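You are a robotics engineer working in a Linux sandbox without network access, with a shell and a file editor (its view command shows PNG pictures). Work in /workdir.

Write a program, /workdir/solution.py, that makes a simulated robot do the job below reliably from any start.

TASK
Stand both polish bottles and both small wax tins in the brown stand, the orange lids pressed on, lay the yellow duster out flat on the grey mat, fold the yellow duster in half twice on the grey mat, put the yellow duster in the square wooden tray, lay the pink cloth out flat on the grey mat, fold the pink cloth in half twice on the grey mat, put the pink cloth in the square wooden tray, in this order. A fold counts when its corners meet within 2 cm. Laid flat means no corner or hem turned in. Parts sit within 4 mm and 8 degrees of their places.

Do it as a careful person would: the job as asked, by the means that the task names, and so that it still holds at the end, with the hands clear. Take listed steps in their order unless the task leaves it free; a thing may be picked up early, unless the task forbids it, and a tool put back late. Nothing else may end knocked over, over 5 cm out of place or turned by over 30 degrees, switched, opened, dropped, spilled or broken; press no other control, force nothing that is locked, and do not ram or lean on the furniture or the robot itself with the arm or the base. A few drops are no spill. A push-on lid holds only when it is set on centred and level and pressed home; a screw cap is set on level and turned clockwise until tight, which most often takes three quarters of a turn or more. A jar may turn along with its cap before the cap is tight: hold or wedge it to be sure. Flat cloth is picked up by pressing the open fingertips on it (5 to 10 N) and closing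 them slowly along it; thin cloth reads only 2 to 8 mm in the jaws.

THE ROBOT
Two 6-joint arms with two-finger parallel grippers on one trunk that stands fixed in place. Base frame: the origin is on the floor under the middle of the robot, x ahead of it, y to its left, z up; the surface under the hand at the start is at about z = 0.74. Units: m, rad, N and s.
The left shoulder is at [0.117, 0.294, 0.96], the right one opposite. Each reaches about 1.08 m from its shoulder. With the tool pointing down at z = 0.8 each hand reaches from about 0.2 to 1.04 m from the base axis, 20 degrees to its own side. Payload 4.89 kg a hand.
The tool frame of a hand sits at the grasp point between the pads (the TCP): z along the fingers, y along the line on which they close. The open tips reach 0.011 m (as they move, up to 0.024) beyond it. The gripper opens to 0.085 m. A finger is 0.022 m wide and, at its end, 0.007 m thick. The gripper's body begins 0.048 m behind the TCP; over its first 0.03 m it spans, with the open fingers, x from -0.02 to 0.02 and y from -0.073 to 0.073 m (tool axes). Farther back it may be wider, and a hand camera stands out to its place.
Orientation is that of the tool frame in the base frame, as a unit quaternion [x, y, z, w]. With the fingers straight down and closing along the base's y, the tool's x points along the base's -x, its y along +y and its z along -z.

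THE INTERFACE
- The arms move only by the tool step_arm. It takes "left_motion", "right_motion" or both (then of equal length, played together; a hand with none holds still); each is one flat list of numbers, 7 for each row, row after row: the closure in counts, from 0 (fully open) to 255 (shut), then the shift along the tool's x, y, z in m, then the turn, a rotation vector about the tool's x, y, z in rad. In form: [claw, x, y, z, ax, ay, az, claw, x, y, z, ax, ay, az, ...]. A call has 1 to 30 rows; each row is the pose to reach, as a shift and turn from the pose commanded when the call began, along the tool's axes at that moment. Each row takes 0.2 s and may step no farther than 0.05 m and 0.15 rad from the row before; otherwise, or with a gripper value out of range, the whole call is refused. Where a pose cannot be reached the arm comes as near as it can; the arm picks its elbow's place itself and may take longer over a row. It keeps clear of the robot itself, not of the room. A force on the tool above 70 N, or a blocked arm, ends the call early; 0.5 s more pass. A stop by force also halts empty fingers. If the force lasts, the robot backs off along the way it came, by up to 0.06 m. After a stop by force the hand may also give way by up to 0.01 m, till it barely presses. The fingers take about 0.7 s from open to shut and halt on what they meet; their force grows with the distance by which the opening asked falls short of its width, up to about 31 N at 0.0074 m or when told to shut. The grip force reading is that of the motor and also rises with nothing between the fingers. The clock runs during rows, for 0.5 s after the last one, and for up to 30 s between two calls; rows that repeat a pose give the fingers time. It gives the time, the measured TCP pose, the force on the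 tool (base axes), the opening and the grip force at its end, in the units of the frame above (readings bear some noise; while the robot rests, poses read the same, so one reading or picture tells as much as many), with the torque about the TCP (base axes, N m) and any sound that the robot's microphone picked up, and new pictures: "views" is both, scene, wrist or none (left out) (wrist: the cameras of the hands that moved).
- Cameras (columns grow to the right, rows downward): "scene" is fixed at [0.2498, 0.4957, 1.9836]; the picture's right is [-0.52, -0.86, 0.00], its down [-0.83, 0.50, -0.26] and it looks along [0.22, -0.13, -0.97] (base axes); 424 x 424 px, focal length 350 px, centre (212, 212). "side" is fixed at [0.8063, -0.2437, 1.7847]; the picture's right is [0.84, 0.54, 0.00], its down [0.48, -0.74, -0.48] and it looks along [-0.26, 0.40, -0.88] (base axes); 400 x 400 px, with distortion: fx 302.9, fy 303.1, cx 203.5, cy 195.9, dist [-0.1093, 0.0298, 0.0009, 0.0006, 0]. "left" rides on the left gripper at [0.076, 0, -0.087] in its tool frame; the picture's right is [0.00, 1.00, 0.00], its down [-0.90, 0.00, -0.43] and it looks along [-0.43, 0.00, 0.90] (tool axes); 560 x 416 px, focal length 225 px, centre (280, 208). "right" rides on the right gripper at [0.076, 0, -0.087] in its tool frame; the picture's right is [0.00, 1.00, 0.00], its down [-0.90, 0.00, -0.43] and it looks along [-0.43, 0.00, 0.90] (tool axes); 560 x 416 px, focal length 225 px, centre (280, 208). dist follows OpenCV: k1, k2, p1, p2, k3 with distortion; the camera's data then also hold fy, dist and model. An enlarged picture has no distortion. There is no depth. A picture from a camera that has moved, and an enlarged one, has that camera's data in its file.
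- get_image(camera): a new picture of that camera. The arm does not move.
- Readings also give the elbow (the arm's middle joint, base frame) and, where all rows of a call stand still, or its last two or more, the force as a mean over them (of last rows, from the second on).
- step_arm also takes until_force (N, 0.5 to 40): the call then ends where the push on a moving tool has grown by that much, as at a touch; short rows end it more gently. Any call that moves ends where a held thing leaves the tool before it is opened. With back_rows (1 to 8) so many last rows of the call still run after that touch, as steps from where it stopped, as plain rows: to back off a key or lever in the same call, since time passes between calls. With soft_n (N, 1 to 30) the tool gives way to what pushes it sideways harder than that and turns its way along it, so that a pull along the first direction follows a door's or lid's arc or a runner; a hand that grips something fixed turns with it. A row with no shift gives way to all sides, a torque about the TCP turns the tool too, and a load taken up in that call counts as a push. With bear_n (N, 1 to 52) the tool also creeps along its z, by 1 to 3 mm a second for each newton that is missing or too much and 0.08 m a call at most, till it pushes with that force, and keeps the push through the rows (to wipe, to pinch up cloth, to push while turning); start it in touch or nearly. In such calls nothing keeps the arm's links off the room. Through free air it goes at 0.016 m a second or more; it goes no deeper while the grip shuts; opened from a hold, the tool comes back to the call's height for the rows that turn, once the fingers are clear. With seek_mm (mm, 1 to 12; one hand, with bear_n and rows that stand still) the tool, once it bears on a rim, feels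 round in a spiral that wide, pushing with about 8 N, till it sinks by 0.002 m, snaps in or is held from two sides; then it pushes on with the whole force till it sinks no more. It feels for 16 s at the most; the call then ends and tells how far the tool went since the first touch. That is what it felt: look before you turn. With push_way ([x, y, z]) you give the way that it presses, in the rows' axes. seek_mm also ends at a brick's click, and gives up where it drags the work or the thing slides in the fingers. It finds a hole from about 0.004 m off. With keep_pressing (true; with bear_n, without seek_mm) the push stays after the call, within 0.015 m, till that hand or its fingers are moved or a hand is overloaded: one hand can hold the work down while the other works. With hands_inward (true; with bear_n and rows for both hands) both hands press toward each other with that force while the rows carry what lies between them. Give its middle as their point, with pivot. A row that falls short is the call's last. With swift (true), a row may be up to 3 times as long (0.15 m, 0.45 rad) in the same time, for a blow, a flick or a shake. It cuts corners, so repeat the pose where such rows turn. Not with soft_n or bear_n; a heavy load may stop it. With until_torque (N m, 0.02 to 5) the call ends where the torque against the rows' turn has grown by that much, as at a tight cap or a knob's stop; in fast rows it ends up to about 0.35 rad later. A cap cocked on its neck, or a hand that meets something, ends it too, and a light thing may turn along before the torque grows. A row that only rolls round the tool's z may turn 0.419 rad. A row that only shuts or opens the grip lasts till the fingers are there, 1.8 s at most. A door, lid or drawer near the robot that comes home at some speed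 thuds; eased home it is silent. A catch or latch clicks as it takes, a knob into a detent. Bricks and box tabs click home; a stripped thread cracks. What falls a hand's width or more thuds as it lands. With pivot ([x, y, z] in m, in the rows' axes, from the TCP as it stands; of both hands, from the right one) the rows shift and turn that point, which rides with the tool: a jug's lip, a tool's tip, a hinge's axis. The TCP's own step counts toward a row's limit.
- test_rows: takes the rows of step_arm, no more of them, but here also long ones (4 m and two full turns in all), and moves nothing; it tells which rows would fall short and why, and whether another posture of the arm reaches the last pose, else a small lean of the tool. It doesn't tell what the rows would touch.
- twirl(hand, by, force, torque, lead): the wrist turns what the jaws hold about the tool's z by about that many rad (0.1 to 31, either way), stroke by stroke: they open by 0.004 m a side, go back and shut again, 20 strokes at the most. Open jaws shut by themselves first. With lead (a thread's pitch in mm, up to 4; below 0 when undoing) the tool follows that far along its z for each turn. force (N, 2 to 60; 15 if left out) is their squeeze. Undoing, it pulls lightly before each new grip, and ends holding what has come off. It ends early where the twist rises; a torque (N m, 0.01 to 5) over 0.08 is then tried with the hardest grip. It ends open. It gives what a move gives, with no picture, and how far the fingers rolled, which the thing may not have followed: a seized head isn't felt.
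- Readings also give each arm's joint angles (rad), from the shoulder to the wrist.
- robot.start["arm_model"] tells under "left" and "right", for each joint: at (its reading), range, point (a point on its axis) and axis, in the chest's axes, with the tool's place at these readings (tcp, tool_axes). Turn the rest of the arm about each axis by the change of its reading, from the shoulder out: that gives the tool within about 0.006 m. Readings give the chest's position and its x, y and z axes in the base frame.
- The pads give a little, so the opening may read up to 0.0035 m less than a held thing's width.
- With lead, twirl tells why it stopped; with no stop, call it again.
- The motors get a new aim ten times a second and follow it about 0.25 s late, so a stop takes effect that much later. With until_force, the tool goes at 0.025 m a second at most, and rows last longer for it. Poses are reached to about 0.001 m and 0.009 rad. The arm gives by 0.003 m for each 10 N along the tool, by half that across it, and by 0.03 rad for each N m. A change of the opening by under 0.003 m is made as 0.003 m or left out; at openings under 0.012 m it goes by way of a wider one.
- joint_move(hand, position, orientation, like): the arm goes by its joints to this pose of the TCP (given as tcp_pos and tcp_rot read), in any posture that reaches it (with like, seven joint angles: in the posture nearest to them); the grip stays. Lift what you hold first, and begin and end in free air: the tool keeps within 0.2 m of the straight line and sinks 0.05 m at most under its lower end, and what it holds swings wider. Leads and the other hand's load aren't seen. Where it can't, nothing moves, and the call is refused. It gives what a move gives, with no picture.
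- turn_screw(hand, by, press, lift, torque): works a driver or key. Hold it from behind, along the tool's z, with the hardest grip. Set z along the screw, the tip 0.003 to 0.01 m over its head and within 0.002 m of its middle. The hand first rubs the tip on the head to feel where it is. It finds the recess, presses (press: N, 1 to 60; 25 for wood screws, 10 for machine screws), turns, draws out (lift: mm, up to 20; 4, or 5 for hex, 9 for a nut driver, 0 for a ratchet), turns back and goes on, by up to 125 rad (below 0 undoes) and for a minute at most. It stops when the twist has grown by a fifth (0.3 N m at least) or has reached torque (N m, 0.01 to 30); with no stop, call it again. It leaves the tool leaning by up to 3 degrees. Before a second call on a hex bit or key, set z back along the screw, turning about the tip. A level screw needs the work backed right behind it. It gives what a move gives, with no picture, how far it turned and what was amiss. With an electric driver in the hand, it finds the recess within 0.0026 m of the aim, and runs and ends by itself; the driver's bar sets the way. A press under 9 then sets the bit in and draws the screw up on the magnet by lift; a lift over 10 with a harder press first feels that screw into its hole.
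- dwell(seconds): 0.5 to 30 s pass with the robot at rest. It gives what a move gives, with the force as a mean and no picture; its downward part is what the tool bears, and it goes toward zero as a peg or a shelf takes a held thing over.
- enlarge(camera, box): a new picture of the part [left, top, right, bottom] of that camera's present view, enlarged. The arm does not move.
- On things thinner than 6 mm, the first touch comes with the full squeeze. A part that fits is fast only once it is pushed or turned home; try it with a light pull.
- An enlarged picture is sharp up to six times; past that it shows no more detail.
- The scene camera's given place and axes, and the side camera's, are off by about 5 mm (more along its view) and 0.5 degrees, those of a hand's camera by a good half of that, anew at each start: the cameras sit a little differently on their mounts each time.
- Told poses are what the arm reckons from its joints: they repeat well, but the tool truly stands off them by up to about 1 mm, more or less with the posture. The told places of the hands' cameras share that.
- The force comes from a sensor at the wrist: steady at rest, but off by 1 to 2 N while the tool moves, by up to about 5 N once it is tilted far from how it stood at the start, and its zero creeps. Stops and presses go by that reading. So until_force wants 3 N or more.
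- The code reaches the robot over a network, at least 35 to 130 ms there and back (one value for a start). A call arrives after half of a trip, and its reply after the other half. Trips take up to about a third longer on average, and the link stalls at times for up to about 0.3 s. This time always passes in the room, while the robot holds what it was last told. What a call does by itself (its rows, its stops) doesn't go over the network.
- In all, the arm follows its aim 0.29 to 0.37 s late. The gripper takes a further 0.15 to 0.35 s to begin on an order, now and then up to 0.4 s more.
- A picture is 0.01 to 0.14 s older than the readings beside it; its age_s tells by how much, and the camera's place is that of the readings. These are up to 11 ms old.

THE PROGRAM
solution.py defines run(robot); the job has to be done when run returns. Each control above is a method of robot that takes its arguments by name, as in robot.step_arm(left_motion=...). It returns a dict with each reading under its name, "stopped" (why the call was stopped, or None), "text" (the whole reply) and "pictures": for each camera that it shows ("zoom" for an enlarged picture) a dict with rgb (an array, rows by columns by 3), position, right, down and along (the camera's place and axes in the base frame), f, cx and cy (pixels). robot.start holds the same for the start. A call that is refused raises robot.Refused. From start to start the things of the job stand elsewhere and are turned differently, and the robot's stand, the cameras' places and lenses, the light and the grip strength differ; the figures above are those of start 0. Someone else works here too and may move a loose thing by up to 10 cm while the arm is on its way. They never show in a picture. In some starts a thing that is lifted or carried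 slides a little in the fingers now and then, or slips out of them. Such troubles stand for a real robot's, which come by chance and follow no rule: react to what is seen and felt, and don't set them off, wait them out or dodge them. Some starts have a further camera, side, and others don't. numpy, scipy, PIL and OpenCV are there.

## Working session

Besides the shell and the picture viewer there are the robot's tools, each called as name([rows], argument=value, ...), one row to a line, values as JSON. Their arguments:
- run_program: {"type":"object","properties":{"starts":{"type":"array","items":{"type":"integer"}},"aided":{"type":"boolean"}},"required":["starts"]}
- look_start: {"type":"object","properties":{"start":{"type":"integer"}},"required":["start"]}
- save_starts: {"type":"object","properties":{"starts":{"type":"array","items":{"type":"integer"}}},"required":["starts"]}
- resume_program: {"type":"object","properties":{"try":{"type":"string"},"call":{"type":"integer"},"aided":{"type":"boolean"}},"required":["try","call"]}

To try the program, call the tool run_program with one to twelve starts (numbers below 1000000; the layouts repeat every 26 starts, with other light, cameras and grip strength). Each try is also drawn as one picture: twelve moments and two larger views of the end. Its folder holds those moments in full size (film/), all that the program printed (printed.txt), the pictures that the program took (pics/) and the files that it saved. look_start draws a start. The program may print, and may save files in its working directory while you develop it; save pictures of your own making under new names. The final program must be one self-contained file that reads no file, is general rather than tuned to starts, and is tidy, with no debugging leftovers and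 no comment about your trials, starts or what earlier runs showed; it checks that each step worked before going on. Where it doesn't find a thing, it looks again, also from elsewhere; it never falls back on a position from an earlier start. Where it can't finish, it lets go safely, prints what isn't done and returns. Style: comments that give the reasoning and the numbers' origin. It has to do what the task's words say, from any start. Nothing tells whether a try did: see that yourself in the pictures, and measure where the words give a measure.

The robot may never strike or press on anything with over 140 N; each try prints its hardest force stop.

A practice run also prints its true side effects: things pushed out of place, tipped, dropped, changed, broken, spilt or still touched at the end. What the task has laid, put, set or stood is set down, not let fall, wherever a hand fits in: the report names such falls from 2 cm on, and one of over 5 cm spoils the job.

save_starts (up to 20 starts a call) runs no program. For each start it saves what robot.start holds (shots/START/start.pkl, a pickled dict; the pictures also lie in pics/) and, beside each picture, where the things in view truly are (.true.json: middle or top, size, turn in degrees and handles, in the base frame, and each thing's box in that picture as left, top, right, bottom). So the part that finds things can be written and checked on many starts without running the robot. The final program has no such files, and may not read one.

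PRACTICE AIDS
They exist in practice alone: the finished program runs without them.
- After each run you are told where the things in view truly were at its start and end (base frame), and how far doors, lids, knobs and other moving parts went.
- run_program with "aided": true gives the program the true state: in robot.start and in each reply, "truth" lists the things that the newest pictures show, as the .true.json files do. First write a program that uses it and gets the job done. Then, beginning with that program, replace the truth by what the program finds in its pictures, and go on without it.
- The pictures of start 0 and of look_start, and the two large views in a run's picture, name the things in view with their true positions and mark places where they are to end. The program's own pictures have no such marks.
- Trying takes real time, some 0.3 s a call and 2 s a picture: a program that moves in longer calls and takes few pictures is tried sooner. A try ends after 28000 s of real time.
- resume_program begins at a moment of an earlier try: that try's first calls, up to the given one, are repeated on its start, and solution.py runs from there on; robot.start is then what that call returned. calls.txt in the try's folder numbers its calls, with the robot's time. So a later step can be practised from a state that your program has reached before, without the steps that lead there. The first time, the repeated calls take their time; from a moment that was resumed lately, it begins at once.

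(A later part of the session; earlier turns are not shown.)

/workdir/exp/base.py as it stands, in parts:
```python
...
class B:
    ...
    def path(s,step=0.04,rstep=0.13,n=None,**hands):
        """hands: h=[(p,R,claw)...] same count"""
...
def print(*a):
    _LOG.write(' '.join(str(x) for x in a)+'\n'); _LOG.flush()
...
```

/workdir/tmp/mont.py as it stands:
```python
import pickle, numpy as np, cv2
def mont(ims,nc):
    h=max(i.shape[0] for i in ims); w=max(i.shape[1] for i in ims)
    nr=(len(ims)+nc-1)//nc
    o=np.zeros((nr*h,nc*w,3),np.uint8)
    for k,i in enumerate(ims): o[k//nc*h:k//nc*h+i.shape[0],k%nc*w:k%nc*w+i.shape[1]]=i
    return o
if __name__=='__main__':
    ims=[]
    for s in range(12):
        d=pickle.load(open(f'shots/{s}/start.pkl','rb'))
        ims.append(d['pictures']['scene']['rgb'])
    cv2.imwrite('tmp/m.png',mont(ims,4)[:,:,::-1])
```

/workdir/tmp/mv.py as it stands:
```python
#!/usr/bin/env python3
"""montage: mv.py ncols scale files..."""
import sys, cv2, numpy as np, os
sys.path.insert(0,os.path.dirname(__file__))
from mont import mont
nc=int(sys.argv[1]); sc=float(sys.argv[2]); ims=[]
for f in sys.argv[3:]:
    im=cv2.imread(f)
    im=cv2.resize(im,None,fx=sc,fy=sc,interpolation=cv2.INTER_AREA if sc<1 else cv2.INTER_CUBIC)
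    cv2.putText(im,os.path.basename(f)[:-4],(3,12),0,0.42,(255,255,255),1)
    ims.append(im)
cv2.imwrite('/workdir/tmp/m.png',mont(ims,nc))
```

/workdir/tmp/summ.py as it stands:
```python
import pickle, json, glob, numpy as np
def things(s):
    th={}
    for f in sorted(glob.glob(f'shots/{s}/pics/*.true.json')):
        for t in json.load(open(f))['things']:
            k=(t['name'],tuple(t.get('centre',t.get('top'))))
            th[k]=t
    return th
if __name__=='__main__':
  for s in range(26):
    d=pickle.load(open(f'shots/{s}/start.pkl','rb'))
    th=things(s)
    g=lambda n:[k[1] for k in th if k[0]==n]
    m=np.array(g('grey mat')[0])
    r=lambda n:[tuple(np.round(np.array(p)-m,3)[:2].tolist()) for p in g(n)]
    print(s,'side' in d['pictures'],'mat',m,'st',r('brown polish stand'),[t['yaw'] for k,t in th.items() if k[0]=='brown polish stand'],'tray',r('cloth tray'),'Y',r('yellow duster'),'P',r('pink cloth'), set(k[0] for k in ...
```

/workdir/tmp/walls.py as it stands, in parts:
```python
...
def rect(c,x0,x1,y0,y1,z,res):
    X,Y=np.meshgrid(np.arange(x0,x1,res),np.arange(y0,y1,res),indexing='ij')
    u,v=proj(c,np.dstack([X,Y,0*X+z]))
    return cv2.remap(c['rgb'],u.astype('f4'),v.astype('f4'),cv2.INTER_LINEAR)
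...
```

```bash
cd /workdir/runs; cat 007_start7/log.txt | sed "s/'corners'.*'top_z'/top/" | cut -c1-260
```

```text
yellow duster [ 0.6223  0.2767  1.021   0.     -0.0165] [ 0.6454 -0.2631  1.0065  0.      0.0389]
touch left t 5.2 p [0.4991 0.3741 0.7693] F [0.2 0.1 2.2] gap 0.04 gf 0.2
pinch left t 12.1 p [0.4993 0.374  0.7717] F [-0.9  0.3  3.9] gap 0.0043 gf 5.2
lifted left t 13.6 p [0.4991 0.3742 0.7894] F [-0.3  0.2 -0.6] gap 0.0023 gf 27.6
hang 0 [0.7051 0.0011 1.3599] [[ 0.0459 -0.0471 -0.0049]
 [ 0.0819 -0.0191 -0.2429]
 [ 0.0369  0.0769 -0.1809]
 [ 0.0559 -0.0661 -0.0069]]
grab right t 30.8 p [ 0.7871 -0.0181  1.1417] F [-2.6 -0.5 -2.2] gap 0.0032 gf 5.7
level left t 36.0 p [0.7051 0.0736 1.1504] F [-0.2  1.4 -1.4] gap 0.0023 gf 27.6
level right t 36.0 p [ 0.7053 -0.0733  1.1496] F [-1.6  0.  -2.1] gap 0.0029 gf 5.9
[{'name': 'yellow duster', 'centre': [0.721, -0.008, 1.133], top: 1.189, 'own_corners': [[0.763, 0.04, 1.146], [0.722, -0.068, 1.145], [0.628, -0.008, 1.132], [0.778, 0.027, 1.146]], 'lies_open': 0.17}]
hang 1 [ 0.704  -0.0006  1.3599] [[-0.044   0.0016 -0.2779]
 [ 0.017   0.0076  0.0011]
 [ 0.036   0.0886 -0.1049]
 [ 0.05    0.0176 -0.3229]]
grab left t 48.6 p [0.7537 0.0163 1.0608] F [-0.1  2.1 -2.3] gap 0.0017 gf 27.5
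level right t 54.2 p [ 0.7052 -0.1096  1.1504] F [-1.6  0.6 -1.2] gap 0.0029 gf 5.4
level left t 54.2 p [0.7051 0.1089 1.1502] F [ 0.5  0.7 -2.4] gap 0.0017 gf 28.4
[{'name': 'yellow duster', 'centre': [0.715, 0.027, 1.138], top: 1.179, 'own_corners': [[0.702, 0.125, 1.145], [0.722, -0.105, 1.146], [0.78, 0.015, 1.059], [0.713, 0.096, 1.157]], 'lies_open': 0.27}]
hang 2 [0.7049 0.0004 1.3605] [[ 0.0511 -0.0734 -0.2775]
 [-0.0279  0.0406 -0.4005]
 [-0.0259  0.0566 -0.2435]
 [ 0.0081 -0.0084  0.0165]]
grab right t 67.4 p [0.6779 0.0399 0.9843] F [-2.6 -0.5 -2.3] gap 0.0017 gf 27.3
level left t 73.2 p [0.7045 0.1832 1.1503] F [ 0.4 -8.2 -0.5] gap 0.002 gf 27.7
level right t 73.2 p [ 0.7034 -0.183   1.1496] F [-2.4  9.6 -3.1] gap 0.0017 gf 27.2
[{'name': 'yellow duster', 'centre': [0.705, -0.022, 1.126], top: 1.173, 'own_corners': [[0.755, -0.034, 0.989], [0.722, -0.18, 1.151], [0.641, -0.034, 1.066], [0.719, 0.176, 1.162]], 'lies_open': 0.36}]
{'name': 'yellow duster', 'centre': [0.397, -0.115, 0.728], top: 0.782, 'own_corners': [[0.558, -0.029, 0.758], [0.393, -0.246, 0.743], [0.347, -0.111, 0.669], [0.341, 0.04, 0.646]], 'lies_open': 0.49}
touch left t 84.3 p [ 0.4266 -0.1376  0.7669] F [-0.7  0.4  1.5] gap 0.0296 gf 0.1
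pinch left t 91.0 p [ 0.4269 -0.1372  0.7676] F [-0.3  0.7  5.1] gap 0.0023 gf 3.8
lifted left t 91.9 p [ 0.4265 -0.137   0.7861] F [ 0.1  0.  -0.5] gap 0.0023 gf 3.7
[{'name': 'yellow duster', 'centre': [0.399, -0.135, 0.756], top: 0.852, 'own_corners': [[0.544, -0.121, 0.754], [0.421, -0.233, 0.743], [0.352, -0.208, 0.65], [0.335, 0.006, 0.663]], 'lies_open': 0.35}]
  !! 96.2 ["left hand out of reach, approached as far as the arm can: row 12 (row 12: the arm would meet the robot's body; short by 0.026 m and 0.0 rad)"]
[{'name': 'yellow duster', 'centre': [0.174, -0.141, 0.756], top: 0.827, 'own_corners': [[0.225, -0.187, 0.751], [0.185, -0.168, 0.725], [0.158, -0.088, 0.628], [0.197, -0.168, 0.631]], 'lies_open': 0.12}]
453.9120349884033 96.2
```

```bash
cd /workdir/runs; for s in 0 18 1; do echo S$s; grep -A3 "^hang" 007_start$s/log.txt | tr -d '\n' | sed 's/hang/\nhang/g' | cut -c1-200; echo; grep "^grab\|^pinch\|^lifted\|!!\|^level" 007_start$s/log.txt | awk '{print $1,$4,$(NF-2),$NF}' | tr '\n' ';'; echo; done; python3 /workdir/tmp/mv.py 6 0.55 $(for s in 0 7 18 1; do ls 007_start$s/pics/*.png | grep -v 000_ | sed -n '1p;4p;7p;8p;9p;10p'; done)
```

```text
S0

hang 0 [0.655  0.255  1.3598] [[ 0.031  -0.034  -0.2328] [ 0.047  -0.001  -0.2338] [ 0.041   0.044  -0.0558] [ 0.091  -0.013  -0.1058]]--
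hang 1 [0.6544 0.2533 1.3613] [[ 0.0006 -0.0003  0.0197] [ 0.0216  0.0277 -0.0273] [ 0.0086  0.0107 -0.2193] [ 0.0806  0.0107 -0.1813]]--
hang 2 [0.6541 0.2554 1.36  ] [[ 0.0499 -0.0004 -0.277 ] [ 0.0099 -0.0144 -0.15  ] [ 0.0159 -0.0024  0.021 ] [ 0.0309  0.0196 -0.2   ]]

pinch 8.4 0.0025 30.8;lifted 9.2 0.0025 31.4;grab 26.5 0.0025 9.5;level 31.7 0.0025 31.0;level 31.7 0.0025 10.1;grab 44.2 0.002 31.1;level 49.3 0.0025 9.0;level 49.3 0.002 30.7;grab 62.2 0.0017 30.9;level 67.7 0.002 30.2;level 67.7 0.0017 30.7;!! hand and rad)"];pinch 85.3 0.0008 0.8;lifted 86.1 0.0003 0.0;!! hand and rad)"];
S18

hang 0 [0.7203 0.2052 1.3598] [[-0.0163  0.0228 -0.2568] [ 0.0777  0.0288 -0.2858] [ 0.0647 -0.0762 -0.1788] [-0.0213  0.0168 -0.0488]]--
hang 1 [0.7197 0.2051 1.3597] [[ 0.0073  0.0419 -0.1327] [ 0.0393  0.0039  0.0033] [ 0.0243  0.0019 -0.2797] [-0.0427 -0.0641 -0.3267]]--
hang 2 [0.7196 0.2055 1.3594] [[ 0.0614 -0.0275 -0.2394] [ 0.0324 -0.0325 -0.2954] [ 0.0304  0.0435 -0.1634] [ 0.0384  0.0035 -0.0144]]

pinch 12.4 0.0076 10.1;lifted 14.1 0.0019 32.5;grab 29.8 0.0084 29.2;level 35.4 0.0019 33.0;level 35.4 0.0027 9.7;grab 47.7 0.0015 32.8;level 53.4 0.0027 9.8;level 53.4 0.0015 32.9;grab 68.1 0.0015 31.7;level 73.8 0.0015 33.0;level 73.8 0.0015 32.0;!! hand and rad)"];pinch 88.0 0.0027 7.7;lifted 88.9 0.0023 7.0;!! in the one'];
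S1

hang 0 [0.7204 0.0546 1.3596] [[ 0.0066 -0.0566 -0.1896] [ 0.0706  0.0084 -0.2326] [ 0.0176  0.0184 -0.1566] [ 0.0556 -0.0656 -0.0656]]--
hang 1 [0.7202 0.0538 1.3611] [[ 0.0308 -0.0338 -0.2841] [ 0.0288  0.0072 -0.0281] [-0.0472  0.0592 -0.1561] [ 0.0238  0.0512 -0.3211]]--
hang 2 [0.7197 0.0554 1.3604] [[ 0.0003 -0.0024 -0.2814] [ 0.0403 -0.0254 -0.3164] [-0.0207  0.0026 -0.1504] [ 0.0073 -0.0024  0.0076]]

pinch 12.7 0.0053 6.7;lifted 13.7 0.0048 4.5;grab 29.3 0.0017 39.6;level 34.6 0.0032 39.1;level 34.6 0.0017 39.9;grab 50.0 0.0021 39.1;level 55.5 0.0017 39.5;level 55.5 0.0021 39.7;grab 68.5 0.0017 39.5;level 74.2 0.0021 40.1;level 74.2 0.0017 39.6;pinch 92.2 0.0036 11.5;lifted 93.2 0.0036 11.9;
```

View /workdir/tmp/m.png

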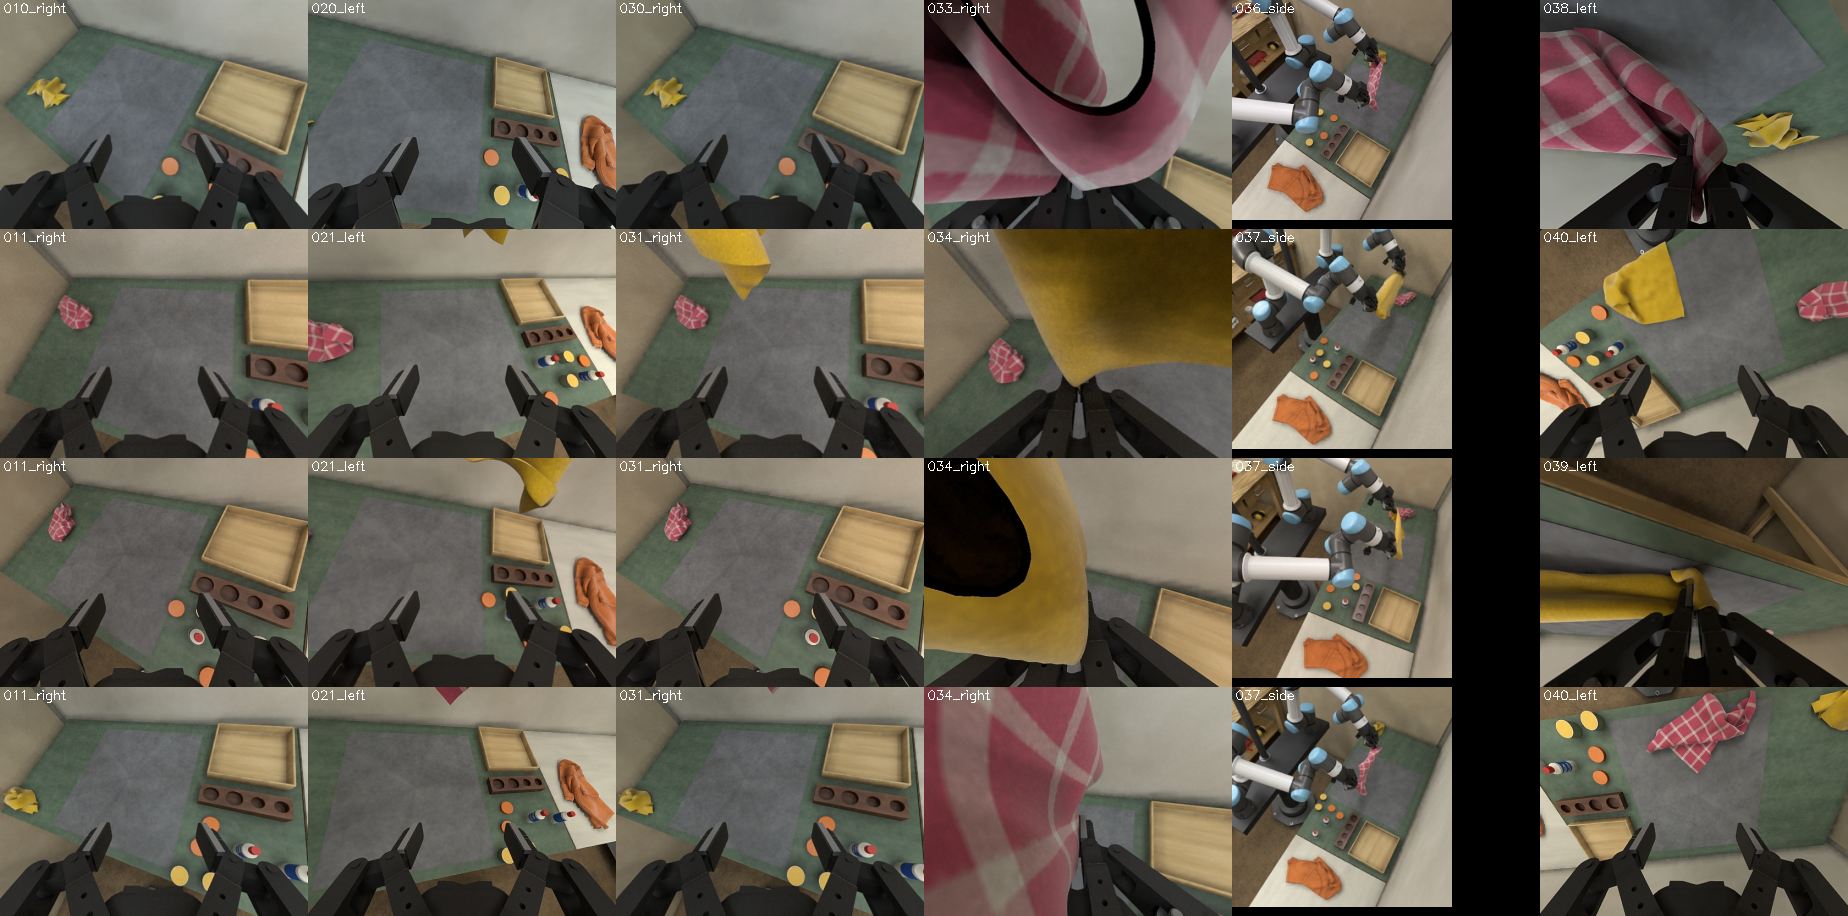

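```bash
cd /workdir; cat > tmp/st.py <<'E'
import sys,time; sys.path.insert(0,'tmp')
from walls import *
from mont import mont
def Hmat(c,x0,y0,z,res):
    K=np.array([[c['f'],0,c['cx']-.5],[0,c['f'],c['cy']-.5],[0,0,1]]); Rm=np.array([c['right'],c['down'],c['along']])
    return K@Rm@np.column_stack([[0,res,0],[res,0,0],np.array([x0,y0,z])-c['position']])
def sweep(views,x0,y0,n,res=0.001,zs=np.arange(0.734,0.785,0.001),win=2.5):
    hp=[]
    for c in views:
        g=np.log(c['rgb'].astype('f4').sum(2)+10)
        g=cv2.GaussianBlur(g,(0,0),0.7); g=g-cv2.GaussianBlur(g,(0,0),3)
        g=g/np.sqrt(cv2.GaussianBlur(g*g,(0,0),3)+1e-5); hp.append(g)
    vol=[]
    for z in zs:
        W=[cv2.warpPerspective(g,Hmat(c,x0,y0,z,res),n,flags=cv2.INTER_LINEAR|cv2.WARP_INVERSE_MAP) for g,c in zip(hp,views)]
        s=sum(W); q=sum(w*w for w in W)
        vol.append((cv2.GaussianBlur(s*s,(0,0),win)/(cv2.GaussianBlur(q,(0,0),win)+1e-6)-1)/(len(W)-1))
    vol=np.array(vol); k=np.clip(vol.argmax(0),1,len(zs)-2)
    a,b,c=[np.take_along_axis(vol,(k+j)[None],0)[0] for j in(-1,0,1)]
    return zs[k]+(zs[1]-zs[0])*np.clip(0.5*(a-c)/(a-2*b+c-1e-9),-1,1), b
if __name__=='__main__':
    out=[[],[]]
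    for s,tag in [(0,'kite2'),(7,'kite2'),(18,'kite2'),(12,'kite1')]:
        d=pickle.load(open(f'runs/006_start{s}/{tag}.pkl','rb')); t=d['truth']; m=t['centre']
        T=time.time(); h,q=sweep(d['views'],m[0]-.2,m[1]-.22,(440,400)); print(time.time()-T,np.median(q),np.median(h))
        h0=np.median(h)
        out[0].append(rect(d['views'][-1],m[0]-.2,m[0]+.2,m[1]-.22,m[1]+.22,0.745,0.001)[:400,:440,::-1])
        out[1].append(cv2.applyColorMap(np.clip((h-h0+0.003)/0.03*255,0,255).astype('u1'),cv2.COLORMAP_TURBO))
    cv2.imwrite('tmp/m.png',mont(out[0]+out[1],4))
E
python3 tmp/st.py
```

```text
0.4050898551940918 0.8758083 0.752824342623353
0.36217713356018066 0.86165625 0.7417647603973746
0.38918066024780273 0.77800995 0.7421604951024054
0.3533592224121094 0.81479985 0.7377043293565512
```

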